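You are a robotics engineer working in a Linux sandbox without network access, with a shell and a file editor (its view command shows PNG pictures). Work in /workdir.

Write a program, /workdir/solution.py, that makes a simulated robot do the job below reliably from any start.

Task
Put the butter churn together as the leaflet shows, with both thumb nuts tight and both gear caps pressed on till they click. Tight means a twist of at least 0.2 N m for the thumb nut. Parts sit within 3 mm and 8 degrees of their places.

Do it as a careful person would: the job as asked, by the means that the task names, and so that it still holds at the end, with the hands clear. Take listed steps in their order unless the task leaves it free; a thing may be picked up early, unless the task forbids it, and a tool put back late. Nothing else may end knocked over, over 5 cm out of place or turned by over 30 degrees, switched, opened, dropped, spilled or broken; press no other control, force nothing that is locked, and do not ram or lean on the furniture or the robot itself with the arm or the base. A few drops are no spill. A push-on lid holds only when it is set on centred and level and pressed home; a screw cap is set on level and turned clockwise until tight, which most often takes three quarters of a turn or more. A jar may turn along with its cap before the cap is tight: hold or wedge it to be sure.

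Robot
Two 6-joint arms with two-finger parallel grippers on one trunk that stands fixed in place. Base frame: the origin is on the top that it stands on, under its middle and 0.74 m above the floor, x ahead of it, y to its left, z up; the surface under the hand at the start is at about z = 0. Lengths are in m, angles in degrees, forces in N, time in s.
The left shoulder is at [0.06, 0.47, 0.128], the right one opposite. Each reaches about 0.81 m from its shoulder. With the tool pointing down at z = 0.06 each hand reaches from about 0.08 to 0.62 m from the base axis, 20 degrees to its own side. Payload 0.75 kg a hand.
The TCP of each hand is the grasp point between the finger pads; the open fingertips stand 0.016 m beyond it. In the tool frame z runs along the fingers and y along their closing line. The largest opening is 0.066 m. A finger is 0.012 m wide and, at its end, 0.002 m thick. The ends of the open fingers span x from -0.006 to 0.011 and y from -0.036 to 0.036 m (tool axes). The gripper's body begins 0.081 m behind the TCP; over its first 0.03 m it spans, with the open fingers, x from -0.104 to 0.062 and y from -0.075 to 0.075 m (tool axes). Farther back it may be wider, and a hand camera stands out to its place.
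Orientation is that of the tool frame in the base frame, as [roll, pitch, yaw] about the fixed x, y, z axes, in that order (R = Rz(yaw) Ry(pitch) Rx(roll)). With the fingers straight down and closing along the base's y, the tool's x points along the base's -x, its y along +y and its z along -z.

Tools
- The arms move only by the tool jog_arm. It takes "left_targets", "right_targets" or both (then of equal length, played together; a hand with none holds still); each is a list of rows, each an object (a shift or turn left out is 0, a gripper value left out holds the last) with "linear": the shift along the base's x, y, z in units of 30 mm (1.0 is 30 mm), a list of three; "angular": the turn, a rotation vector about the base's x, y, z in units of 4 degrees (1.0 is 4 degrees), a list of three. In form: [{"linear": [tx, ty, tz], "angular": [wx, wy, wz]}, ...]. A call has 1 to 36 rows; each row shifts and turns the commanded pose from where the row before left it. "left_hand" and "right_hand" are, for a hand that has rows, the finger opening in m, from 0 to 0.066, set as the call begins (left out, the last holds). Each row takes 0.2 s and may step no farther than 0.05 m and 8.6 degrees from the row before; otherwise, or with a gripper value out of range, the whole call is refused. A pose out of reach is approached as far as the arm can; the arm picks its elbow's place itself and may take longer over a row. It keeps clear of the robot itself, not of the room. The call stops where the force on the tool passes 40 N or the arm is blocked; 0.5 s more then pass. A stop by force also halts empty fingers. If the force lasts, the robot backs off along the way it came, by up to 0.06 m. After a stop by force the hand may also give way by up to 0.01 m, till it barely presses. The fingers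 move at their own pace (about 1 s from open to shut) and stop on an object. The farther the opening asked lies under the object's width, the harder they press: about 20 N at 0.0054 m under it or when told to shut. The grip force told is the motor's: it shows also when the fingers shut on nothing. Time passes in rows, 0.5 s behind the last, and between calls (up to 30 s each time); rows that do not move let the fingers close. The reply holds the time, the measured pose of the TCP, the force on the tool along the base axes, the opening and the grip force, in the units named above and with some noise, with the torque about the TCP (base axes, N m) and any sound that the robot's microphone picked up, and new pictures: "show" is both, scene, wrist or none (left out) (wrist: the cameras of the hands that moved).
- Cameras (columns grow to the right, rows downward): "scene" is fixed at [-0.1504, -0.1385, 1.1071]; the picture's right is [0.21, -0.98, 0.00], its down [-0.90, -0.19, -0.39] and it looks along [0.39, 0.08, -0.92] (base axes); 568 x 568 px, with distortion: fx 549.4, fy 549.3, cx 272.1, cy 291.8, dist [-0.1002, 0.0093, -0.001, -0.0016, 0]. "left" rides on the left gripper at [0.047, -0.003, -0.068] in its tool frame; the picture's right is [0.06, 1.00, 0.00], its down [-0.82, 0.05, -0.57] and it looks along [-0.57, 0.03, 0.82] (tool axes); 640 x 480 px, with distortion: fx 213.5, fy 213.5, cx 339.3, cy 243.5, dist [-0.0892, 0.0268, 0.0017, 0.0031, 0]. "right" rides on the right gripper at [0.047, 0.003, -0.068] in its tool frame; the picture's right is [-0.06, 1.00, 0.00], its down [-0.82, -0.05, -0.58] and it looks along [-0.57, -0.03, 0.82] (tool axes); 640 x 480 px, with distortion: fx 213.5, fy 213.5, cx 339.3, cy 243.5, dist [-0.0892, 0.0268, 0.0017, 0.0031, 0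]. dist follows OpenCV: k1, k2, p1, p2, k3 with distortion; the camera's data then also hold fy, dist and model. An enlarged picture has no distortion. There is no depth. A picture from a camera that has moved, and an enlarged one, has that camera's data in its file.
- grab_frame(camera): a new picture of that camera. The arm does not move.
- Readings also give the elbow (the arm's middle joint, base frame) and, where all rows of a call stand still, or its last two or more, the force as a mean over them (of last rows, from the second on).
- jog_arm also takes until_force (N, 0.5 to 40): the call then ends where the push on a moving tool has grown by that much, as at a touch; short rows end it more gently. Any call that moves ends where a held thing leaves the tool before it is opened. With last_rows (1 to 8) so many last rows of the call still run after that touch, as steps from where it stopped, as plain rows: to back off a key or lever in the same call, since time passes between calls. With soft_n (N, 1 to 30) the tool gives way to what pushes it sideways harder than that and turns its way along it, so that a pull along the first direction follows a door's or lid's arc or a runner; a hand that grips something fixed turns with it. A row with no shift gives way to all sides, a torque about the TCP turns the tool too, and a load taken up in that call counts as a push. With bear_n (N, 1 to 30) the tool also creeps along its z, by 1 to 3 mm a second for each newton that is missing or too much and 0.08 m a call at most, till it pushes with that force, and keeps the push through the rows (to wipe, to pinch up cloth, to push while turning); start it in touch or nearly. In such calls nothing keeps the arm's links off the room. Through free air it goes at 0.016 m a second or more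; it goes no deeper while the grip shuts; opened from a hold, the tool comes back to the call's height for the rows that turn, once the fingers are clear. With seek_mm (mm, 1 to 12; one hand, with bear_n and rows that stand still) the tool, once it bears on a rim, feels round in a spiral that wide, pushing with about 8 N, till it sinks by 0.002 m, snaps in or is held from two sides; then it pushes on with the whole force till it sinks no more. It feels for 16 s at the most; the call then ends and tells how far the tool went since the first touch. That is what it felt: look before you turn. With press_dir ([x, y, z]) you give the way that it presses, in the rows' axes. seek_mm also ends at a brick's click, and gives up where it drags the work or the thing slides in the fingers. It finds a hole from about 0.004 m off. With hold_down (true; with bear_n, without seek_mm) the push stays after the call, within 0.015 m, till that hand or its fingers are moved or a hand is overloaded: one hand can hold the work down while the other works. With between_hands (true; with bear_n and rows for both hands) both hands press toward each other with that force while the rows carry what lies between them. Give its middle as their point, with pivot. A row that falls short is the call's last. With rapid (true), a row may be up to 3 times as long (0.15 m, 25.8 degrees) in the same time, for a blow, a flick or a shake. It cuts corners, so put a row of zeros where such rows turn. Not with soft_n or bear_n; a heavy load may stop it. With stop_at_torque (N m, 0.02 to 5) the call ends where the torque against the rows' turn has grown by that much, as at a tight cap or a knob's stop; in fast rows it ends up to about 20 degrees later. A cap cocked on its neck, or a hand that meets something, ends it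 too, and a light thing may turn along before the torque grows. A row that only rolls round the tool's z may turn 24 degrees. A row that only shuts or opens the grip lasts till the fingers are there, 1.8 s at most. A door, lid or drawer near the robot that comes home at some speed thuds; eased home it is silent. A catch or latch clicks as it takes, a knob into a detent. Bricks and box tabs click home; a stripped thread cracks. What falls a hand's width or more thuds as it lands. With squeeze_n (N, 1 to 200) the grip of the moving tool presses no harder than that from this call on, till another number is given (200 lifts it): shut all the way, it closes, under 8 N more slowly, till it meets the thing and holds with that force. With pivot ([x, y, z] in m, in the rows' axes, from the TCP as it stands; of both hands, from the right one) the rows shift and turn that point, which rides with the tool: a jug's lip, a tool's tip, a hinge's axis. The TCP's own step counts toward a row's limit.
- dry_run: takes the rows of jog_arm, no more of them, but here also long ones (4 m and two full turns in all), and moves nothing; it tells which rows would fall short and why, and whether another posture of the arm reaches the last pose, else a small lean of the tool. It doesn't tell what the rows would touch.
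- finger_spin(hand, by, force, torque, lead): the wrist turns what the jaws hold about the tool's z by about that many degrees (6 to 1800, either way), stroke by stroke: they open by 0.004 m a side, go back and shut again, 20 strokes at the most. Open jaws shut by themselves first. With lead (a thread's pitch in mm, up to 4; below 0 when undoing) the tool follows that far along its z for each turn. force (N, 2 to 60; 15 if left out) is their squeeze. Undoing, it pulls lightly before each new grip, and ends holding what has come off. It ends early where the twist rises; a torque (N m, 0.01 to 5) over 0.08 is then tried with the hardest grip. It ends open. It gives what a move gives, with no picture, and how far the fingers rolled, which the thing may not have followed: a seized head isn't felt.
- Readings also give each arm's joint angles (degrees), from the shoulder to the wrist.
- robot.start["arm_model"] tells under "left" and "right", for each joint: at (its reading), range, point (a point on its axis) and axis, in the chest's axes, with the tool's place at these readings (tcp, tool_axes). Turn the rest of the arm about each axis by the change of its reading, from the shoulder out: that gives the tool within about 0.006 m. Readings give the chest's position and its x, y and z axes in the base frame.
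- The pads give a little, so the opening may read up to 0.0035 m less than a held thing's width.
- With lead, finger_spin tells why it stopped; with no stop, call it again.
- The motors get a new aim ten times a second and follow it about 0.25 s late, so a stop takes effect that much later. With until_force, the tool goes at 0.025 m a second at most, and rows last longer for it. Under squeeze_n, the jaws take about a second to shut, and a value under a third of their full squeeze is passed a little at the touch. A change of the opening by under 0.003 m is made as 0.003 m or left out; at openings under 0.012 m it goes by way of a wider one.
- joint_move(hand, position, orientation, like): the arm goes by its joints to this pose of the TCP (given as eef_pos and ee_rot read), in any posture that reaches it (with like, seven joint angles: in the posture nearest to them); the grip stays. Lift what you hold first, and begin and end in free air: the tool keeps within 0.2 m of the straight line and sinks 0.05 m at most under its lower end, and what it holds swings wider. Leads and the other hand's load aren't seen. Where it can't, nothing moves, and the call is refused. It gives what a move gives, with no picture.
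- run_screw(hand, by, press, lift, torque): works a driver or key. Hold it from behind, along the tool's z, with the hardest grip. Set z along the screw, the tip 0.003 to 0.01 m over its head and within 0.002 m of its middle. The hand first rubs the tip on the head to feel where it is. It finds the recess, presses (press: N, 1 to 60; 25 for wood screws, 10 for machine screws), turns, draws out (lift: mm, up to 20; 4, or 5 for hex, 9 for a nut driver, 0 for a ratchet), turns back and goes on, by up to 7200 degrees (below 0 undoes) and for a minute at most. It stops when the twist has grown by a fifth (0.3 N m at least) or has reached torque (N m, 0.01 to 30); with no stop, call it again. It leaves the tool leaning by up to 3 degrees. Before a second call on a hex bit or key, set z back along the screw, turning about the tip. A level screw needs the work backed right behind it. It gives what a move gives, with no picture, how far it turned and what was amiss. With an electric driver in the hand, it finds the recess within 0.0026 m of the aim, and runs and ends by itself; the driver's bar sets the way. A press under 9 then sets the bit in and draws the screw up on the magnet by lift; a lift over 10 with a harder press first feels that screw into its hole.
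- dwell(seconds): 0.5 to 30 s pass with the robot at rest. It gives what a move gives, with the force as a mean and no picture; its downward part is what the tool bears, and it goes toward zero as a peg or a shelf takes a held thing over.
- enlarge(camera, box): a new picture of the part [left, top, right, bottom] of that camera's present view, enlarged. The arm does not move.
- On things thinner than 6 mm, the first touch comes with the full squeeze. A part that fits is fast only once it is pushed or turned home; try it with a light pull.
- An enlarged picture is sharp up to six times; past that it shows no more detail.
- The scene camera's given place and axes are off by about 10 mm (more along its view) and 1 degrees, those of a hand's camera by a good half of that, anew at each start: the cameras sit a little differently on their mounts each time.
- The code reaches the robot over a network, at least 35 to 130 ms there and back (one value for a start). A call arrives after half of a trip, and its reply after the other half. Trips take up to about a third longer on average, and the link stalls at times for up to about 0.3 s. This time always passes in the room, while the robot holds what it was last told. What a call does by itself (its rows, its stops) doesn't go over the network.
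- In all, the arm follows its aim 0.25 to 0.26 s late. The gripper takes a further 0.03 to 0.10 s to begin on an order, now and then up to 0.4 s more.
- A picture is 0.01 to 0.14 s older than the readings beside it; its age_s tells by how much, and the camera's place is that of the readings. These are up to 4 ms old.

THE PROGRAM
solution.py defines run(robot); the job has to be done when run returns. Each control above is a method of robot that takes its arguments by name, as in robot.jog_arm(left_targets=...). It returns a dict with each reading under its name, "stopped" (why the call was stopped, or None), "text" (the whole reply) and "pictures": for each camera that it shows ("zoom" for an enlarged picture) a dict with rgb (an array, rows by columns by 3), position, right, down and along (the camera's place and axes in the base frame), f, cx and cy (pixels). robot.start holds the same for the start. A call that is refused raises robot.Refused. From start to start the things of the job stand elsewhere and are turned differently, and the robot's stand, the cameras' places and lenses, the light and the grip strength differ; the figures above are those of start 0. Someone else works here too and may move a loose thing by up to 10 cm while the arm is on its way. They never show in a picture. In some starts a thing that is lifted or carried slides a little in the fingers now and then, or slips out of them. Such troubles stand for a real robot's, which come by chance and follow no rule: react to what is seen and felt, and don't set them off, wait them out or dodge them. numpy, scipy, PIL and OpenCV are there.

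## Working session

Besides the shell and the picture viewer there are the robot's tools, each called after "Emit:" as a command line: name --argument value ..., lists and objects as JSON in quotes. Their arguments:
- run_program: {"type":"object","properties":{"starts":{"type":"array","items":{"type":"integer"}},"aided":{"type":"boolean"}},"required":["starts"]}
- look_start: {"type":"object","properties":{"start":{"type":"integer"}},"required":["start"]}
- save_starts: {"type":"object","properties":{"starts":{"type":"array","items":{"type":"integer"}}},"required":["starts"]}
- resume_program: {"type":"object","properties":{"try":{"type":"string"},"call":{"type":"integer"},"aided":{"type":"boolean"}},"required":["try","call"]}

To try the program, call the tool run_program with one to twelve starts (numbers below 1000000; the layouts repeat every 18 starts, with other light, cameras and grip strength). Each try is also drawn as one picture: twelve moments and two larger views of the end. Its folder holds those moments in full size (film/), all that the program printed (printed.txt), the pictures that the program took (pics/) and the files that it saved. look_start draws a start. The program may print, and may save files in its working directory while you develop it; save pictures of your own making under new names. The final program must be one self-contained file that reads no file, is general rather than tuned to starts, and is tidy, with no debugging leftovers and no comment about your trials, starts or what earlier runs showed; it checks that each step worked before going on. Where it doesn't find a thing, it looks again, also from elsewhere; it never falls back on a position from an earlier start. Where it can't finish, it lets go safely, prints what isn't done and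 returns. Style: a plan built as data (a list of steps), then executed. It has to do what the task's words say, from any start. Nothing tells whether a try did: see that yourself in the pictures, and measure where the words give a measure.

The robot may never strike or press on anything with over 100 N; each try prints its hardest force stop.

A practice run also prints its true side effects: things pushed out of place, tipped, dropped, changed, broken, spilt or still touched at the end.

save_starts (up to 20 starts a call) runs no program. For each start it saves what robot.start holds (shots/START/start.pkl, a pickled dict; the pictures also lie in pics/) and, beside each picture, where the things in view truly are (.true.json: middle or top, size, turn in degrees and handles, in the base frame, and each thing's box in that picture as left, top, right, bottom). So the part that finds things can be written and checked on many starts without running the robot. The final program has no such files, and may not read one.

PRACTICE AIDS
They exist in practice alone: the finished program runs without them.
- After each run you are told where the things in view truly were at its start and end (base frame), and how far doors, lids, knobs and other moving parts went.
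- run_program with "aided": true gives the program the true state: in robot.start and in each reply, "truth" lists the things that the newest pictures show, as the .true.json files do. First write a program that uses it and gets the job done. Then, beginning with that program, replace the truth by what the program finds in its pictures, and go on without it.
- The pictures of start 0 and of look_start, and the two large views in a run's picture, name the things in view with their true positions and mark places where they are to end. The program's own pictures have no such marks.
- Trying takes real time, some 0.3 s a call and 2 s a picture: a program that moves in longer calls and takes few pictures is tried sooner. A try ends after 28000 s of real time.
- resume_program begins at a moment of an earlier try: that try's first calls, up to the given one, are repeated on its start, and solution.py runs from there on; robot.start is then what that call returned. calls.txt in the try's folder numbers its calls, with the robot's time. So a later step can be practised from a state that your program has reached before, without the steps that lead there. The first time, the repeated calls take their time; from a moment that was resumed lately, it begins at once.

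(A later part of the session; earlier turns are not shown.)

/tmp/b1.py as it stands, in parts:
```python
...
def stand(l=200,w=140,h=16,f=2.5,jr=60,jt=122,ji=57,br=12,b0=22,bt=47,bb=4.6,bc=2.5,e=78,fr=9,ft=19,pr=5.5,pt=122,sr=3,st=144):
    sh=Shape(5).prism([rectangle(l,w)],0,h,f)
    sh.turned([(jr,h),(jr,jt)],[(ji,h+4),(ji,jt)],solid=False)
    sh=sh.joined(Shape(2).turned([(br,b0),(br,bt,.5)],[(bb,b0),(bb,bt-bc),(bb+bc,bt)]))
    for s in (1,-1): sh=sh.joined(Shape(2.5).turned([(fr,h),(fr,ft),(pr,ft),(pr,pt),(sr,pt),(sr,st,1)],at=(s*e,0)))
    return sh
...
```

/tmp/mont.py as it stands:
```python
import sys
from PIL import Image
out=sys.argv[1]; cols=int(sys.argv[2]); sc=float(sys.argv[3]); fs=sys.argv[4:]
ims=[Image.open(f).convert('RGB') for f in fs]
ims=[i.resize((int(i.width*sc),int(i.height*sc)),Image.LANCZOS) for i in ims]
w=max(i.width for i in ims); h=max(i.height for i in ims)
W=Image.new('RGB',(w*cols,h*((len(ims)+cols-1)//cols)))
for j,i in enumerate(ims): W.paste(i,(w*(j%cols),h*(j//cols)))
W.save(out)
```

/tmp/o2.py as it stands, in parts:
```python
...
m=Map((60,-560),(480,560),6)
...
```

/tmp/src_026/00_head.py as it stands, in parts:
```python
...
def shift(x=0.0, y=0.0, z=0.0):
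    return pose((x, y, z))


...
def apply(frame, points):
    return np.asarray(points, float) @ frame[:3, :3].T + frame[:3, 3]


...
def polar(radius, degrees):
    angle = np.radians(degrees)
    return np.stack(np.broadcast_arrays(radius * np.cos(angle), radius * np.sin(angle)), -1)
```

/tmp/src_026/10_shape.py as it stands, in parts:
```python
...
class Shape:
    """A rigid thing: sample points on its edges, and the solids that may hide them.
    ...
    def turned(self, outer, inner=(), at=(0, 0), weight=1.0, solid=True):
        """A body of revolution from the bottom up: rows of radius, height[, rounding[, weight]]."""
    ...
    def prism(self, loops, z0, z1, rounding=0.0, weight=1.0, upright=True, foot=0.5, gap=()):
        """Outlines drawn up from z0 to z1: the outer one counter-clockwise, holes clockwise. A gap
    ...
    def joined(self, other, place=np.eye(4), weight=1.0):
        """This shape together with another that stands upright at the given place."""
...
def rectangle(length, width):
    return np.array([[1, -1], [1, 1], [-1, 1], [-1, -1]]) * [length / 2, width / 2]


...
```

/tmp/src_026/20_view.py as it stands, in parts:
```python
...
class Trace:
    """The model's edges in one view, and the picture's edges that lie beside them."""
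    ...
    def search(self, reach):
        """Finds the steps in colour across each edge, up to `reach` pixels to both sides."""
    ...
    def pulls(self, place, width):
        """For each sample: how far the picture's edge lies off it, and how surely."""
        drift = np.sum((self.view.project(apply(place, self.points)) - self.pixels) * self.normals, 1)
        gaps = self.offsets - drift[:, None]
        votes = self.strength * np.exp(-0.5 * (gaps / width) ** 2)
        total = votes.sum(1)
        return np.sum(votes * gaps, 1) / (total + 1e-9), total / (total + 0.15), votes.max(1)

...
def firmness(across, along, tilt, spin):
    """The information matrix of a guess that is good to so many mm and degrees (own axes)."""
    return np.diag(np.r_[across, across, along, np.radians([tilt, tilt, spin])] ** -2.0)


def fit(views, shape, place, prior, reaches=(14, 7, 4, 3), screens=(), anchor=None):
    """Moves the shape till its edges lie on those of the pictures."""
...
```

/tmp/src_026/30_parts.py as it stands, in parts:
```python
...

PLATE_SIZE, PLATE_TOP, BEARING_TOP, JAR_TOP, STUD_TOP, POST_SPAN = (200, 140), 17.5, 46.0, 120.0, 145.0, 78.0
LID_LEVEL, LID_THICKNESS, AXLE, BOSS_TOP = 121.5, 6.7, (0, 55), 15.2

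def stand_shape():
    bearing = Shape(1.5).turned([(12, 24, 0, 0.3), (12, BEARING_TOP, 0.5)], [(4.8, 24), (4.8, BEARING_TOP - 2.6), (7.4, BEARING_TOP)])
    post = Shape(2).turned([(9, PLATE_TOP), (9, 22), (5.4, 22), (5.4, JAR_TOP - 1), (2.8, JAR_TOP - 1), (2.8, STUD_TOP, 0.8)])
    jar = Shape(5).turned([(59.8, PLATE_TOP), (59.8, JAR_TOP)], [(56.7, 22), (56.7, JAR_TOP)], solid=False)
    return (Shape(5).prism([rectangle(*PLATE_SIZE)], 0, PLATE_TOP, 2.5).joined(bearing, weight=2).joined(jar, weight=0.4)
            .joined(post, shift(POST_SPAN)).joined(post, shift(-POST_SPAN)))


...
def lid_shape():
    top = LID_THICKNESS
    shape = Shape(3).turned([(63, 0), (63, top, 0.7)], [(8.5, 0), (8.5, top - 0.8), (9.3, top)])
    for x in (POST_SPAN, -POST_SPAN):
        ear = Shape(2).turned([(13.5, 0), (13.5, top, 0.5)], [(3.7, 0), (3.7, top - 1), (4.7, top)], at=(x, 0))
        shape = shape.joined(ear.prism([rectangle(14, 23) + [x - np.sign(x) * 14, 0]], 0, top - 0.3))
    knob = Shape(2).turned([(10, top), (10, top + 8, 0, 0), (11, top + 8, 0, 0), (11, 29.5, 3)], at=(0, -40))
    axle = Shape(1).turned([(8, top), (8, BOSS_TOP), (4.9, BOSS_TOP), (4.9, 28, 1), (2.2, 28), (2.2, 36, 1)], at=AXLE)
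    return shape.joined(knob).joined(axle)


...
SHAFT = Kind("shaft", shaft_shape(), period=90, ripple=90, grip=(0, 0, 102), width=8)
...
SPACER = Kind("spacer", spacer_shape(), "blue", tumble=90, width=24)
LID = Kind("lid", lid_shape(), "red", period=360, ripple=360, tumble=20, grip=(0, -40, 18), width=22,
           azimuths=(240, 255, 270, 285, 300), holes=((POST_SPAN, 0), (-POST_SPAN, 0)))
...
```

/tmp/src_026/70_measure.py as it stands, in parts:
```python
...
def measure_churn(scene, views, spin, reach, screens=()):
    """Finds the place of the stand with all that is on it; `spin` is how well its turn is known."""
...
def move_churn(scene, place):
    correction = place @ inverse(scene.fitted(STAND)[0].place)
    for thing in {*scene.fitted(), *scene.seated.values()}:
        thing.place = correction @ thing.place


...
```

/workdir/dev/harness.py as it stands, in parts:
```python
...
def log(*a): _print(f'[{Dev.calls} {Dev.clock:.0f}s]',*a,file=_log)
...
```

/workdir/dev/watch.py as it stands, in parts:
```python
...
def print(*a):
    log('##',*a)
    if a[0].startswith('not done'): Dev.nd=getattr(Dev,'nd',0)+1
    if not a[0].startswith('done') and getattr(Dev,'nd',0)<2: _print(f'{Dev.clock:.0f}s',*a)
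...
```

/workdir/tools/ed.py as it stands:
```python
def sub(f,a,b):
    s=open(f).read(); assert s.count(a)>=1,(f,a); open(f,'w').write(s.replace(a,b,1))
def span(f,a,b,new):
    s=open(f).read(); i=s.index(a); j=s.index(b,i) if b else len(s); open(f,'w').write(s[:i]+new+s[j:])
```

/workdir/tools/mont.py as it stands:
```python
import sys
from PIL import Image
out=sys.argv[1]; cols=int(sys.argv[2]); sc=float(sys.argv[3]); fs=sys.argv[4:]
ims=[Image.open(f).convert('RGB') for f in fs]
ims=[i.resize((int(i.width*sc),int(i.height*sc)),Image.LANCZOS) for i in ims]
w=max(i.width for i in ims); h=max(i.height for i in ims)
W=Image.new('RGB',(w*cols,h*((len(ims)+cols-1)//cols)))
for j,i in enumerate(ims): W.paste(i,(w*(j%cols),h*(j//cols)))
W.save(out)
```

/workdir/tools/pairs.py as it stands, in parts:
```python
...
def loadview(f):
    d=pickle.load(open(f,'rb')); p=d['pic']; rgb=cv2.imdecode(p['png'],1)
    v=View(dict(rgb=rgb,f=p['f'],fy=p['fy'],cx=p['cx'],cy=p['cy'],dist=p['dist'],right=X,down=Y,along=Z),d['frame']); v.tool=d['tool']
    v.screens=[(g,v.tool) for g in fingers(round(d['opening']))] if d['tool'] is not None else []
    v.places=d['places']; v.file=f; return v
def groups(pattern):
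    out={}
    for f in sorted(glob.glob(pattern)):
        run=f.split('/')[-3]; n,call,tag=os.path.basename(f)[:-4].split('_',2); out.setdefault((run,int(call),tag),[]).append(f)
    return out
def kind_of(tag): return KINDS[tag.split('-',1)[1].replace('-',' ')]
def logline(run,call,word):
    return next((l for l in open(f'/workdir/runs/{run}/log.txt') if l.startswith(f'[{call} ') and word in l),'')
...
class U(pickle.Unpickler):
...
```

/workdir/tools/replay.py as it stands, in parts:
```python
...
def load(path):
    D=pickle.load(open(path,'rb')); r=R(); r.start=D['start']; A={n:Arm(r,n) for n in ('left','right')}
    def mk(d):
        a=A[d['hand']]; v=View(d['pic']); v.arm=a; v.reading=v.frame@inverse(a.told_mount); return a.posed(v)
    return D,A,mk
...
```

View /tmp/m.png

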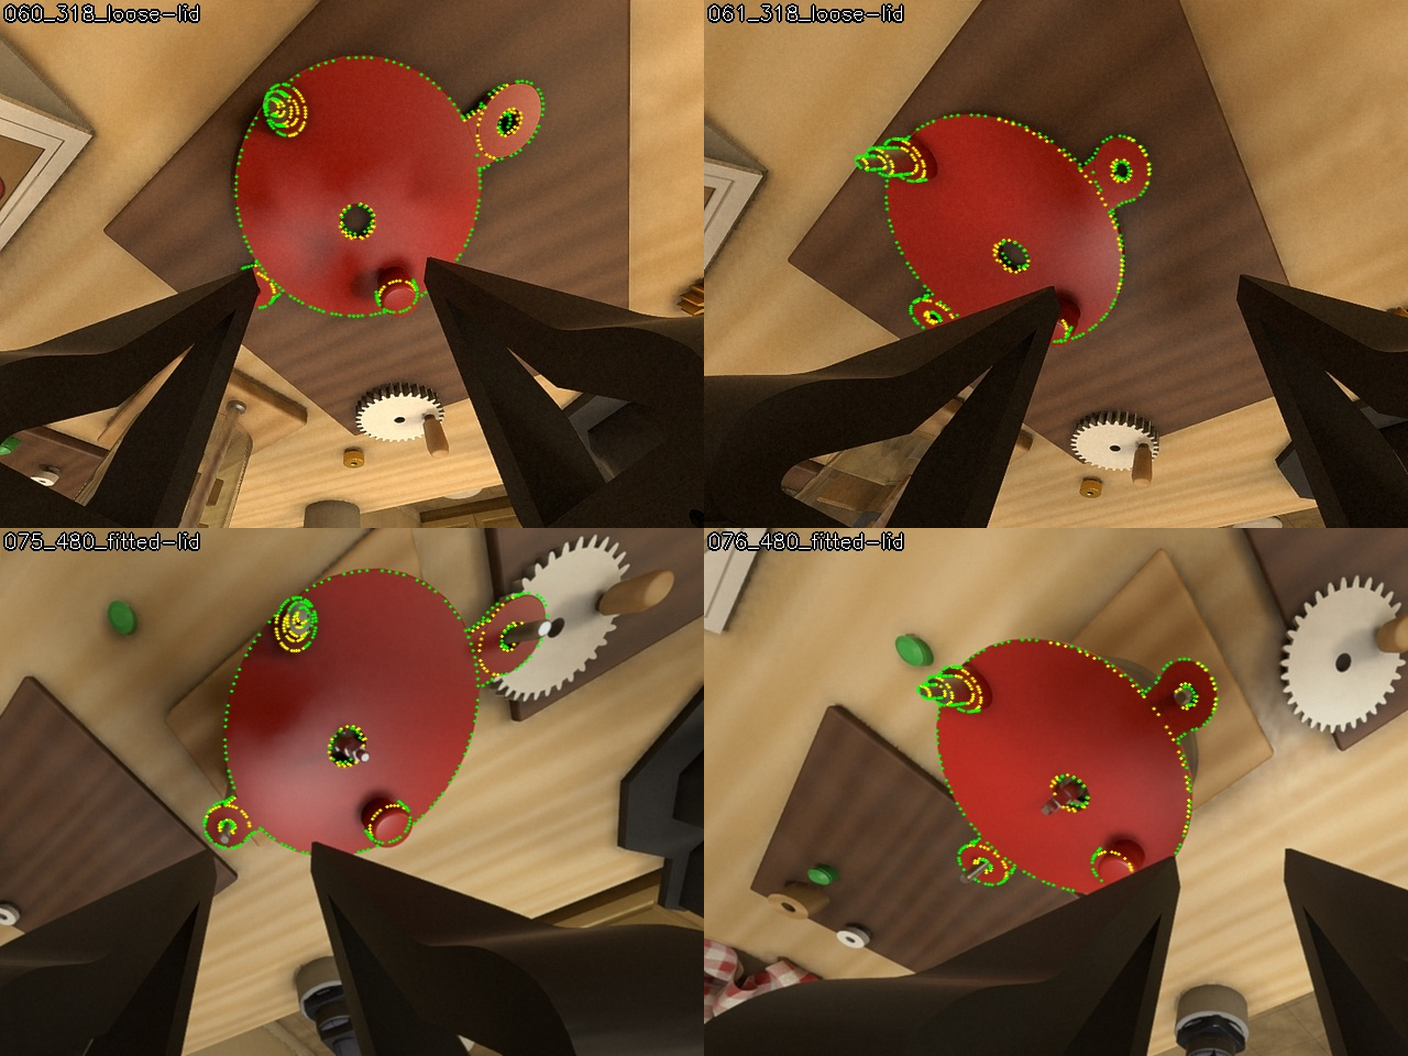

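```bash
cd /workdir; cat > tools/liddim.py <<'E'
exec(open('/workdir/tools/pairs.py').read())
P=dict(R=63,top=6.7,hole=8.5,span=78,ear=13.5,eh=3.7,neck=23,ky=-43.2,kr=11,ktop=29.5,kround=3,stem=10,sh=8,ay=55,boss=8,bt=15.2,ar=4.9,at=28,pr=2.2,pt=36)
def make(p):
    top=p['top']
    shape = Shape(3).turned([(p['R'], 0), (p['R'], top, 0.7)], [(p['hole'], 0), (p['hole'], top - 0.8), (p['hole']+.8, top)])
    for x in (p['span'], -p['span']):
        ear = Shape(2).turned([(p['ear'], 0), (p['ear'], top, 0.5)], [(p['eh'], 0), (p['eh'], top - 1), (p['eh']+1, top)], at=(x, 0))
        shape = shape.joined(ear.prism([rectangle(14, p['neck']) + [x - np.sign(x) * 14, 0]], 0, top - 0.3))
    knob = Shape(2).turned([(p['stem'], top), (p['stem'], top + p['sh'], 0, 0), (p['kr'], top + p['sh'], 0, 0), (p['kr'], p['ktop'], p['kround'])], at=(0, p['ky']))
    axle = Shape(1).turned([(p['boss'], top), (p['boss'], p['bt']), (p['ar'], p['bt']), (p['ar'], p['at'], 1), (p['pr'], p['at']), (p['pr'], p['pt'], 1)], at=(0,p['ay']))
    return shape.joined(knob).joined(axle)
data=[]
for (run,call,tag),fs in groups('runs/026_*/dbg/*-lid.pkl').items():
    if tag.startswith('fitted') and call>700: continue
    for f in fs: v=loadview(f); data.append([v,v.places[0]])
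print(len(data))
def refit(p):
    sh=make(p)
    for d in data: d[1]=fit([d[0]],sh,d[1],firmness(1,1,0.5,0.5),(5,3,3)).place
def total(p):
    sh=make(p); s=0;n=0
    for v,pl in data:
        t=Trace(v,sh,pl,limit=3000)
        if len(t.points)<5: continue
        b=t.search(3).pulls(pl,1.0)[2]; s+=t.weight@b; n+=t.weight.sum()
    return s/n
for it in range(3):
    refit(P); base=total(P); print('base',base,flush=True)
    for k in P:
        st=0.5 if it==0 else 0.25
        vals={d:total({**P,k:P[k]+d*st}) for d in (-2,-1,1,2)}; vals[0]=base
        b=max(vals,key=vals.get)
        if vals[b]>base+3e-4: P[k]+=b*st; base=vals[b]
        print(' ',k,round(P[k],2),np.round([1e3*(vals[d]-vals[0]) for d in (-2,-1,1,2)],1),flush=True)
print(P)
E
time python3 tools/liddim.py 2>&1 | tail -48
```

```text
  bt 15.2 [-7.8 -3.4 -1.  -5.9]
  ar 4.9 [-17.5 -10.  -23.  -39.8]
  at 28 [-2.8 -0.8 -0.7 -3. ]
  pr 2.2 [-16.9 -10.6 -16.3 -23.8]
  pt 36 [-1.8 -0.2 -1.9 -4.2]
base 0.6454964780673642
  R 63.25 [-88.2 -39.2   1.4 -36.1]
  top 6.45 [ -4.    8.5 -26.4 -60.4]
  hole 8.5 [-16.5  -6.2  -4.5 -16.5]
  span 77.5 [-10.9  -0.8  -9.3 -24.3]
  ear 13.25 [ -9.8   5.1 -27.3 -56.4]
  eh 3.7 [-10.6  -3.   -5.1 -16.3]
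  neck 22.75 [-6.  -2.4  1.4  0.6]
  ky -42.95 [-8.9 -3.9  1.5 -0.7]
  kr 11 [-12.   -3.   -5.1 -14.2]
  ktop 29.5 [-5.6 -2.  -0.3 -2.8]
  kround 3 [-1.   0.  -1.1 -3. ]
  stem 10 [-0.  -0.  -0.1 -0.3]
  sh 8 [-0.  -0.  -0.1 -0.1]
  ay 55 [-36.5 -13.6  -8.3 -29.8]
  boss 8 [-10.2  -1.8 -10.4 -22.8]
  bt 15.2 [-2.9 -1.1  0.  -1.2]
  ar 4.9 [-10.   -3.1  -8.3 -23.7]
  at 28 [-0.7 -0.3 -0.3 -0.9]
  pr 2.2 [-10.7  -2.5  -6.9 -16.9]
  pt 36 [-0.   0.3 -0.9 -2.2]
base 0.6749886420980578
  R 63.25 [-73.  -25.9 -21.4 -72.1]
  top 6.45 [-41.7 -11.9 -12.6 -43.5]
  hole 8.5 [-16.5  -6.3  -4.5 -16.5]
  span 77.5 [-19.8  -3.2 -11.4 -30.7]
  ear 13.25 [-37.7 -10.8 -12.9 -44.9]
  eh 3.7 [-13.7  -4.   -7.1 -20. ]
  neck 22.75 [-2.8 -0.8 -1.5 -5.3]
  ky -42.95 [-6.6 -2.2 -1.3 -5.9]
  kr 11 [-11.1  -2.   -5.8 -15.5]
  ktop 29.5 [-4.5 -1.4 -0.9 -4. ]
  kround 3 [-1.9 -0.5 -0.6 -2.2]
  stem 10 [-0.  -0.  -0.1 -0.3]
  sh 8 [-0.  -0.  -0.1 -0.1]
  ay 55 [-39.4 -16.2  -4.7 -25.4]
  boss 8 [-10.7  -2.9  -9.1 -21.8]
  bt 15.45 [-3.1 -1.2  0.4 -0.2]
  ar 4.9 [-10.   -4.2  -6.3 -21.7]
  at 28 [-0.8 -0.1 -0.1 -0.7]
  pr 2.2 [-11.3  -3.1  -6.9 -17.4]
  pt 36 [-0.2  0.3 -0.8 -2. ]
{'R': 63.25, 'top': 6.45, 'hole': 8.5, 'span': 77.5, 'ear': 13.25, 'eh': 3.7, 'neck': 22.75, 'ky': -42.95, 'kr': 11, 'ktop': 29.5, 'kround': 3, 'stem': 10, 'sh': 8, 'ay': 55, 'boss': 8, 'bt': 15.45, 'ar': 4.9, 'at': 28, 'pr': 2.2, 'pt': 36}
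real	0m52.716s
user	0m52.639s
sys	0m0.276s
```

```bash
cd /workdir; cat > tools/standdim.py <<'E'
exec(open('/workdir/tools/pairs.py').read())
P=dict(L=200,W=140,pt=17.5,pr=2.5,span=78,fr=9,ft=22,post=5.4,sh=119,stud=2.8,st=145,br=12,bt=46,bb=24,bore=4.8,ch=7.4,jr=59.8,ji=56.7,jt=120,jf=22)
def make(p):
    bearing = Shape(1.5).turned([(p['br'], p['bb'], 0, 0.3), (p['br'], p['bt'], 0.5)], [(p['bore'], p['bb']), (p['bore'], p['bt'] - 2.6), (p['ch'], p['bt'])])
    post = Shape(2).turned([(p['fr'], p['pt']), (p['fr'], p['ft']), (p['post'], p['ft']), (p['post'], p['sh']), (p['stud'], p['sh']), (p['stud'], p['st'], 0.8)])
    jar = Shape(5).turned([(p['jr'], p['pt']), (p['jr'], p['jt'])], [(p['ji'], p['jf']), (p['ji'], p['jt'])], solid=False)
    return (Shape(5).prism([rectangle(p['L'],p['W'])], 0, p['pt'], p['pr']).joined(bearing, weight=2).joined(jar, weight=0.4)
            .joined(post, shift(p['span'])).joined(post, shift(-p['span'])))
data=[]
for (run,call,tag),fs in groups('runs/02[56]_*/dbg/*_churn-stand.pkl').items():
    vs=[loadview(f) for f in fs[:3]]
    if call<95 or len(vs)==3: data.append([vs,vs[0].places[0],call])
print(len(data),[d[2] for d in data])
data=data[::2]
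def scr(d): return [(SHAFT.shape,d[1]@shift(z=26))] if len(d[0])==3 else []
def refit(p):
    sh=make(p)
    for d in data:
        if not isinstance(d[1],list): d.append([fit(d[0],sh,d[1],firmness(2,2,0.3,0.5),(5,3,3),scr(d)).place]*len(d[0])) if len(d)<4 else None
        d[3]=[fit([v],sh,q,firmness(.5,.5,0.3,0.3),(5,3,3),scr(d)).place for v,q in zip(d[0],d[3])]
def total(p):
    sh=make(p); s=0;n=0
    for d in data:
      for v,pl in zip(d[0],d[3]):
        t=Trace(v,sh,pl,scr(d),limit=3000)
        if len(t.points)<5: continue
        b=t.search(3).pulls(pl,1.0)[2]; s+=t.weight@b; n+=t.weight.sum()
    return s/n
for it in range(4):
    refit(P); base=total(P); print('base',base,flush=True)
    for k in P:
        st=0.5 if it<2 else 0.25
        vals={d:total({**P,k:P[k]+d*st}) for d in (-3,-2,-1,1,2,3)}; vals[0]=base
        b=max(vals,key=vals.get)
        if vals[b]>base+3e-4: P[k]+=b*st; base=vals[b]
        if it in (0,3): print(' ',k,round(P[k],2),np.round([1e3*(vals[d]-vals[0]) for d in (-3,-2,-1,1,2,3)],1),flush=True)
print(P)
E
time python3 tools/standdim.py 2>&1 | tail -48
```

```text
51 [61, 67, 114, 208, 61, 67, 101, 62, 68, 97, 62, 68, 105, 62, 68, 94, 62, 68, 110, 63, 95, 61, 138, 171, 61, 67, 95, 61, 67, 103, 61, 67, 98, 62, 68, 110, 62, 68, 98, 61, 67, 100, 63, 69, 114, 63, 69, 122, 60, 66, 96]
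base 0.5179812531958286
  L 200 [-1.4 -1.1 -0.5 -0.6 -2.3 -4.5]
  W 140 [-15.2  -8.5  -2.   -5.6 -14.2 -22.8]
  pt 17.5 [ -7.7  -5.2  -2.2  -3.3  -9.2 -15.7]
  pr 2.5 [-11.4  -6.4  -2.1  -1.1  -4.   -6.8]
  span 78 [-124.8 -104.8  -62.7  -51.5  -91.1 -114.2]
  fr 9 [-16.7 -14.2  -6.8  -8.8 -17.  -20.6]
  ft 22.5 [-10.   -7.   -3.3   1.6   1.   -0.9]
  post 5.4 [-119.  -105.4  -64.8  -68.2 -120.9 -136.5]
  sh 119 [-11.6  -7.7  -3.4  -1.8  -6.9 -11. ]
  stud 2.8 [-36.8 -32.  -19.8 -28.6 -46.3 -48.4]
  st 144.5 [-1.7 -0.   1.8 -3.3 -4.7 -5.7]
  br 12 [-122.4 -118.2  -82.5  -72.  -142.4 -162.3]
  bt 46 [-43.2 -30.3 -14.6  -8.7 -23.5 -32. ]
  bb 24 [-6.6 -5.2 -2.3 -3.1 -6.5 -9.7]
  bore 5.3 [ -8.1  -8.1  -7.3   4.1  -4.7 -14.2]
  ch 5.9 [  0.5  -5.6  -7.2  -9.3 -15.3 -17.6]
  jr 59.8 [-3.3 -2.9 -0.6 -4.9 -8.3 -9.3]
  ji 56.2 [-4.3 -1.4  3.  -2.  -0.5 -0.3]
  jt 119.0 [ 1.1  4.3  3.9 -4.6 -7.2 -8.9]
  jf 23.5 [-1.1 -1.  -0.6  0.8  1.6  2.4]
base 0.539254236959577
base 0.5402182975177929
base 0.544369421232424
  L 200 [-0.9 -0.5 -0.1 -0.2 -0.8 -1.7]
  W 140 [ -6.2  -2.5  -0.   -2.3  -6.  -10.6]
  pt 17.5 [-4.1 -2.  -0.4 -1.6 -4.3 -7.7]
  pr 2.5 [-5.  -2.6 -1.  -0.1 -1.  -2.6]
  span 78 [-91.5 -63.5 -23.9 -21.4 -57.4 -81.7]
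  fr 9 [-12.8  -8.1  -2.6  -2.8  -8.5 -14. ]
  ft 22.5 [-3.3 -1.7 -0.5 -0.3 -0.8 -1.6]
  post 5.4 [ -91.4  -66.6  -29.6  -21.7  -68.8 -102.9]
  sh 119 [-6.3 -3.3 -1.1 -0.3 -2.5 -4.9]
  stud 2.8 [-31.8 -25.3 -15.3  -5.9 -30.  -43.8]
  st 144.5 [-2.7 -1.4 -0.  -1.1 -2.9 -4.7]
  br 12 [-108.3  -85.7  -50.8  -24.7  -72.8 -113. ]
  bt 46 [-24.3 -15.1  -6.7  -1.1  -6.3 -11.9]
  bb 24 [-3.8 -2.3 -0.9 -1.3 -2.9 -4.5]
  bore 5.3 [-9.6 -6.3 -2.3  0.3 -0.3 -4.7]
  ch 5.9 [ -2.2  -1.8  -0.4  -3.8  -8.  -10. ]
  jr 59.8 [-11.4  -9.5  -5.2  -0.6  -6.3 -11.1]
  ji 55.95 [-11.8  -8.   -2.8  -4.7  -9.3 -11.3]
  jt 119.0 [-6.9 -4.  -1.4 -0.7 -3.  -6.2]
  jf 24.75 [-0.6 -0.3 -0.1 -0.1 -0.1 -0.2]
{'L': 200, 'W': 140, 'pt': 17.5, 'pr': 2.5, 'span': 78, 'fr': 9, 'ft': 22.5, 'post': 5.4, 'sh': 119, 'stud': 2.8, 'st': 144.5, 'br': 12, 'bt': 46, 'bb': 24, 'bore': 5.3, 'ch': 5.9, 'jr': 59.8, 'ji': 55.95, 'jt': 119.0, 'jf': 24.75}
real	2m19.776s
user	2m19.319s
sys	0m0.527s
```

```bash
cd /workdir; python3 tools/mont.py /tmp/m.png 2 1.1 $(ls runs/026_start2/dbg/*_churn-stand.jpg | head -4)
```

```text
(no output)
```

View /tmp/m.png

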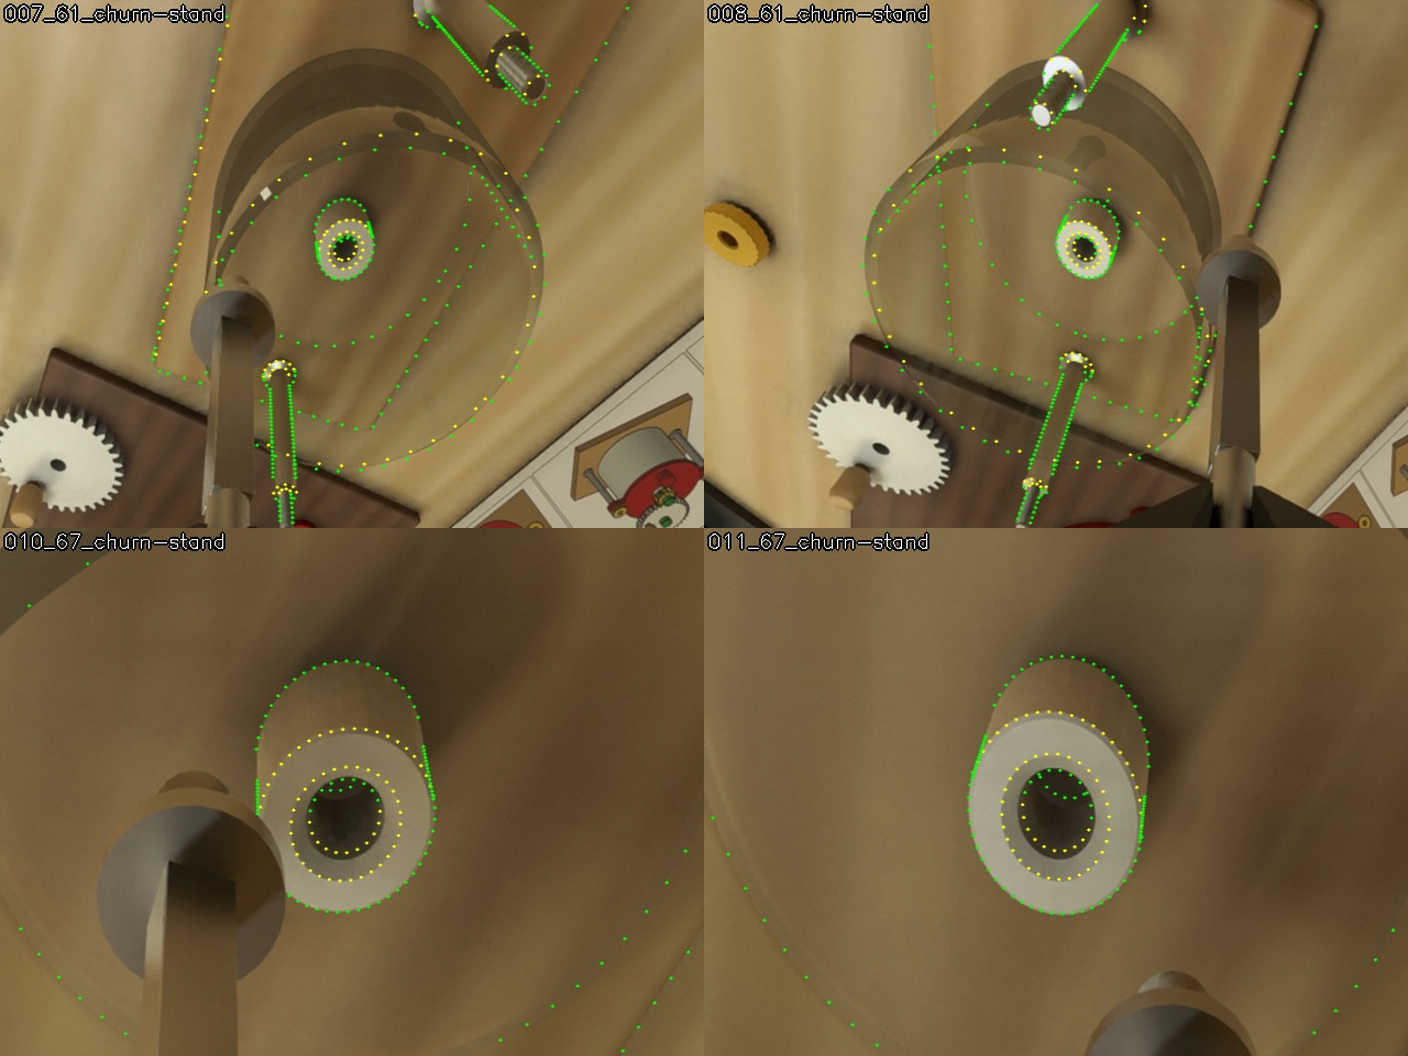

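```bash
cd /workdir; python3 - <<'E'
s=open('tools/standdim.py').read()
s=s.replace("P=dict(L=200,W=140,pt=17.5,pr=2.5,span=78,fr=9,ft=22,post=5.4,sh=119,stud=2.8,st=145,br=12,bt=46,bb=24,bore=4.8,ch=7.4,jr=59.8,ji=56.7,jt=120,jf=22)",
"P=dict(L=200,W=140,pt=17.5,pr=2.5,span=78,fr=9,ft=22.5,post=5.4,sh=119,stud=2.8,st=144.5,br=12,bt=46,bb=24,bore=4.4,ch=5.3,jr=59.8,ji=56,jt=119,jf=24,oc=0.7,ic=1.0)")
s=s.replace("[(p['br'], p['bb'], 0, 0.3), (p['br'], p['bt'], 0.5)], [(p['bore'], p['bb']), (p['bore'], p['bt'] - 2.6), (p['ch'], p['bt'])]","[(p['br'], p['bb'], 0, 0.3), (p['br'], p['bt']-p['oc']),(p['br']-p['oc'],p['bt'])], [(p['bore'], p['bb']), (p['bore'], p['bt'] - p['ic']), (p['ch'], p['bt'])]")
s=s.replace("for k in P:","for k in ('br','bt','bb','bore','ch','oc','ic','jt','jf','ji','jr'):").replace("st=0.5 if it<2 else 0.25","st=0.2 if it<2 else 0.1").replace('range(4)','range(3)').replace('(0,3)','(2,)')
open('/tmp/sd2.py','w').write(s)
s=open('tools/liddim.py').read()
s=s.replace("R=63,top=6.7,hole=8.5,span=78,ear=13.5,eh=3.7,neck=23,ky=-43.2","R=63.25,top=6.5,hole=8.5,span=77.5,hs=78,ear=13.25,eh=3.7,neck=22.75,et=6.5,ky=-43")
s=s.replace("""ear = Shape(2).turned([(p['ear'], 0), (p['ear'], top, 0.5)], [(p['eh'], 0), (p['eh'], top - 1), (p['eh']+1, top)], at=(x, 0))""",
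"""ear = Shape(2).turned([(p['ear'], 0), (p['ear'], p['et'], 0.5)], [(5, 0,0,0),(5,p['et'],0,0)], at=(x, 0)).turned([(6, 0,0,0), (6, 2,0,0),(6,4,0,0),(6,p['et'], 0,0)], [(p['eh'], 0), (p['eh'], p['et'] - 1), (p['eh']+1, p['et'])], at=(np.sign(x)*p['hs'], 0))""")
s=s.replace("st=0.5 if it==0 else 0.25","st=0.25 if it==0 else 0.12")
open('/tmp/ld2.py','w').write(s)
E
(python3 /tmp/sd2.py | tail -14 > /tmp/o1) & (python3 /tmp/ld2.py | tail -24 > /tmp/o2); wait; cat /tmp/o1 /tmp/o2
```

```text
base 0.5620068916490577
base 0.5669995668115828
  br 12 [-76.9 -48.  -17.1  -5.1 -27.7 -55.8]
  bt 46.2 [ -8.7  -3.7  -0.3  -2.1  -6.2 -11.8]
  bb 24.3 [-1.2 -0.7 -0.3  0.3 -0.4 -0.7]
  bore 5.0 [-5.  -4.4 -3.1 -0.9 -4.3 -5. ]
  ch 4.7 [-7.2 -4.5 -1.3 -0.7 -1.2 -1.1]
  oc 0.1 [-46.2 -26.   -0.4  -9.  -19.4 -28.9]
  ic 0.6 [-0.6 -0.2  0.3 -1.1 -2.2 -3. ]
  jt 119 [-2.1 -1.2 -0.5  0.2  0.1 -0.2]
  jf 24.6 [-0.2 -0.1 -0.   0.   0.  -0. ]
  ji 55.9 [-2.1 -0.5  0.4 -1.7 -3.7 -5.5]
  jr 59.9 [-5.4 -3.5 -1.6  0.7  0.1 -1.5]
{'L': 200, 'W': 140, 'pt': 17.5, 'pr': 2.5, 'span': 78, 'fr': 9, 'ft': 22.5, 'post': 5.4, 'sh': 119, 'stud': 2.8, 'st': 144.5, 'br': 12, 'bt': 46.2, 'bb': 24.300000000000004, 'bore': 5.0, 'ch': 4.699999999999999, 'jr': 59.9, 'ji': 55.9, 'jt': 119, 'jf': 24.6, 'oc': 0.09999999999999987, 'ic': 0.6000000000000001}
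base 0.6776944750989699
  R 63.25 [-23.9  -7.4  -4.9 -20.8]
  top 6.5 [-11.4  -4.9  -0.5 -34.3]
  hole 8.5 [-6.1 -2.  -1.3 -4.1]
  span 77.38 [-3.3 -0.6 -1.8 -5.7]
  hs 77.5 [-1.6  0.  -1.  -3.5]
  ear 13.25 [-12.9  -3.9  -3.1 -10.7]
  eh 3.7 [-3.8 -0.8 -1.7 -6.6]
  neck 22.75 [-0.8 -0.  -0.4 -1.6]
  et 6.38 [-30.9   0.5  -3.7  -7.9]
  ky -43 [-2.4 -0.9  0.2 -0.6]
  kr 10.88 [-1.6  0.3 -2.  -5.2]
  ktop 29.62 [-2.8 -1.3  0.5  0.4]
  kround 3 [-0.3 -0.1 -0.3 -0.8]
  stem 10 [ 0.   0.  -0.1 -0.1]
  sh 8 [ 0.   0.  -0.  -0.1]
  ay 55 [-14.3  -5.2  -0.8  -6.2]
  boss 8 [-2.4 -0.  -3.5 -9.1]
  bt 15.45 [-0.9 -0.4  0.2 -0. ]
  ar 4.9 [-4.  -0.9 -2.3 -6.5]
  at 28 [-0.1  0.1  0.1  0. ]
  pr 2.2 [-3.  -0.4 -2.2 -6.5]
  pt 36 [-0.1  0.1 -0.3 -0.7]
{'R': 63.25, 'top': 6.5, 'hole': 8.5, 'span': 77.38, 'hs': 77.5, 'ear': 13.25, 'eh': 3.7, 'neck': 22.75, 'et': 6.38, 'ky': -43, 'kr': 10.88, 'ktop': 29.62, 'kround': 3, 'stem': 10, 'sh': 8, 'ay': 55, 'boss': 8, 'bt': 15.45, 'ar': 4.9, 'at': 28, 'pr': 2.2, 'pt': 36}
```

```bash
cd /workdir; python3 - <<'E'
exec(open('/workdir/tools/ed.py').read())
f='src/30_parts.py'
sub(f,'LID_LEVEL, LID_THICKNESS, AXLE, BOSS_TOP = 121.5, 6.7, (0, 55), 15.2','LID_LEVEL, LID_THICKNESS, KNOB, AXLE, BOSS_TOP = 121.5, 6.5, (0, -43), (0, 55), 15.3')
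sub(f,'17.5, 46.0, 120.0, 145.0, 78.0','17.5, 46.0, 119.2, 144.5, 78.0')
sub(f,'''[(12, 24, 0, 0.3), (12, BEARING_TOP, 0.5)], [(4.8, 24), (4.8, BEARING_TOP - 2.6), (7.4, BEARING_TOP)])''','''[(12, 24, 0, 0.3), (12, BEARING_TOP, 0.3)], [(4.9, 24), (4.9, BEARING_TOP)])''')
sub(f,'''(9, 22), (5.4, 22), (5.4, JAR_TOP - 1), (2.8, JAR_TOP - 1), (2.8, STUD_TOP, 0.8)])''','''(9, 22.5), (5.4, 22.5), (5.4, JAR_TOP), (2.8, JAR_TOP), (2.8, STUD_TOP, 0.8)])''')
sub(f,'[(56.7, 22), (56.7, JAR_TOP)]','[(56, 24), (56, JAR_TOP)]')
sub(f,'[(63, 0), (63, top, 0.7)]','[(63.25, 0), (63.25, top, 0.7)]')
sub(f,'''    for x in (POST_SPAN, -POST_SPAN):
        ear = Shape(2).turned([(13.5, 0), (13.5, top, 0.5)]''','''    for x in (77.5, -77.5):
        ear = Shape(2).turned([(13.25, 0), (13.25, top, 0.5)]''')
sub(f,'rectangle(14, 23)','rectangle(14, 22.75)')
sub(f,'(11, 29.5, 3)], at=(0, -40))','(11, 29.5, 3)], at=KNOB)')
sub(f,'grip=(0, -40, 18)','grip=(*KNOB, 18)')
E
cat > tools/churn.py <<'E'
exec(open('/workdir/tools/pairs.py').read())
import sys
rng=np.random.default_rng(0); part,parts=int(sys.argv[1]),int(sys.argv[2]); shifts=[float(a) for a in sys.argv[3:]]
jobs=[(k,fs) for k,fs in groups('runs/026_*/dbg/*_churn-*.pkl').items()]
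for (run,call,tag),fs in jobs[part::parts]:
    if run.endswith('14') and 530<call<580: continue
    marks=[(int(m[2]),m[1]) for m in re.finditer(r'CHECKPOINT (\d+) call (\d+)',open(f'runs/{run}/log.txt').read()) if int(m[2])<call]
    if not marks: continue
    vs=[loadview(f) for f in fs]; n=len(vs)//2 if len(vs)>3 else len(vs); truth=vs[0].places[0]; vs=vs[:n]
    line=logline(run,call,'fit churn'); old=re.search(r's=(\S+)',line)[1]; insp=bool(logline(run,call,'INSPECT'))
    out=[]
    for d in shifts:
        scene,_=U(open(f'runs/{run}/state_{marks[-1][1]}.pkl','rb')).load()
        screens=[]
        g=groups(f'runs/{run}/dbg/*_{call}_fitted-*.pkl')
        off=shift(*polar(d,rng.uniform(0,360)))
        if insp and int(marks[-1][1]) not in (5,7,12,14):
            (_,_,t),ff=next(iter(g.items())); screens=[(kind_of(t).shape,off@loadview(ff[0]).places[0])]
        move_churn(scene,off@truth)
        fits=[]; bf=best_fit
        def best_fit(*a,**k):
            r=bf(*a,**k); fits.append(r); return r
        try: measure_churn(scene,vs,2 if insp else 0.3,10 if insp else 8,screens); p=scene.things[0].place; e=np.abs(apply(p,[(78,0,140),(-78,0,140)])-apply(truth,[(78,0,140),(-78,0,140)])).max(); res='ok' if e<4 else f'WRONG{e:.0f}'
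        except Lost: res='lost'
        best_fit=bf
        out.append(f"{d:.0f}:{res}({','.join('%.2f'%r.score for r in fits)})")
    print(run[-8:],call,'I' if insp else 'B',marks[-1][1],old,*out,flush=True)
E
(python3 tools/churn.py 0 2 0 > /tmp/o1) & (python3 tools/churn.py 1 2 0 > /tmp/o2); wait; cat /tmp/o1 /tmp/o2 | sort -k5 -n | head -40; cat /tmp/o1 /tmp/o2 | sed -E 's/[(,)]/ /g' | awk '{a+=$5;b+=$7;n++}END{print a/n,b/n,n}'; cat /tmp/o1 /tmp/o2 | sed -E 's/[(,)]/ /g' | sort -k7 -n | head -20
```

```text
6_start4 724 B 6 0.31 0:ok(0.36)
6_start7 1192 I 12 0.31 0:ok(0.31,0.31)
6_start7 1045 I 9 0.32 0:ok(0.40)
6_start7 961 I 8 0.32 0:ok(0.48)
_start15 692 B 6 0.32 0:ok(0.34,0.33)
6_start1 531 B 4 0.35 0:ok(0.41)
_start15 408 I 2 0.35 0:ok(0.39)
6_start7 1171 I 11 0.36 0:ok(0.34,0.37)
6_start7 1220 B 13 0.36 0:ok(0.36)
6_start7 413 I 2 0.36 0:ok(0.38)
6_start2 408 B 4 0.37 0:ok(0.41)
_start14 1044 I 13 0.37 0:ok(0.35,0.36)
_start15 720 I 6 0.37 0:ok(0.40)
_start16 1158 I 8 0.37 0:ok(0.39)
_start14 738 I 7 0.38 0:ok(0.33,0.33)
_start16 355 B 3 0.38 0:lost(0.09,0.09)
_start16 466 B 4 0.38 0:ok(0.36)
6_start1 713 B 6 0.39 0:ok(0.39)
6_start3 618 B 6 0.39 0:ok(0.37)
6_start7 243 I 1 0.39 0:ok(0.39)
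_start14 1078 I 14 0.39 0:ok(0.39)
_start15 1129 I 9 0.39 0:ok(0.44)
_start15 821 I 7 0.39 0:ok(0.34,0.34)
6_start1 468 B 3 0.40 0:lost(0.08,0.09)
6_start2 1103 B 13 0.40 0:ok(0.41)
6_start7 722 B 6 0.40 0:ok(0.38)
_start14 205 B 1 0.40 0:ok(0.40)
6_start3 644 I 6 0.41 0:ok(0.45)
6_start7 1245 I 13 0.41 0:ok(0.42)
6_start7 373 B 2 0.41 0:lost(0.22,0.21)
6_start7 441 B 3 0.41 0:lost(0.05,0.06)
6_start7 867 I 7 0.41 0:ok(0.37)
_start14 994 I 12 0.41 0:ok(0.42)
_start15 370 B 2 0.41 0:ok(0.33,0.33)
6_start1 1600 I 12 0.42 0:ok(0.42)
6_start2 650 B 6 0.42 0:ok(0.48)
6_start3 768 B 8 0.42 0:ok(0.43)
6_start3 800 I 8 0.42 0:ok(0.46)
6_start3 863 I 9 0.42 0:ok(0.48)
6_start4 419 I 2 0.42 0:ok(0.45)
0.478243 0.461126 222
6_start7 441 B 3 0.41 0:lost 0.05 0.06 
6_start1 468 B 3 0.40 0:lost 0.08 0.09 
_start16 355 B 3 0.38 0:lost 0.09 0.09 
_start14 341 B 3 0.44 0:lost 0.10 0.10 
6_start4 448 B 3 0.46 0:lost 0.11 0.11 
6_start2 343 B 3 0.44 0:lost 0.12 0.12 
6_start3 387 B 3 0.47 0:lost 0.16 0.16 
_start15 437 B 3 0.48 0:lost 0.18 0.18 
6_start7 373 B 2 0.41 0:lost 0.22 0.21 
6_start3 296 B 2 0.53 0:lost 0.25 0.25 
6_start7 1192 I 12 0.31 0:ok 0.31 0.31 
6_start3 141 B 0 0.58 0:ok 0.33 0.33 
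6_start7 1071 B 10 0.46 0:ok 0.33 0.33 
_start14 738 I 7 0.38 0:ok 0.33 0.33 
_start15 1474 B 13 0.43 0:ok 0.33 0.33 
_start15 370 B 2 0.41 0:ok 0.33 0.33 
6_start1 851 I 7 0.44 0:ok 0.34 0.34 
6_start7 1171 I 11 0.36 0:ok 0.34 0.37 
6_start7 122 B 0 0.54 0:ok 0.34 0.34 
_start15 692 B 6 0.32 0:ok 0.34 0.33 
```

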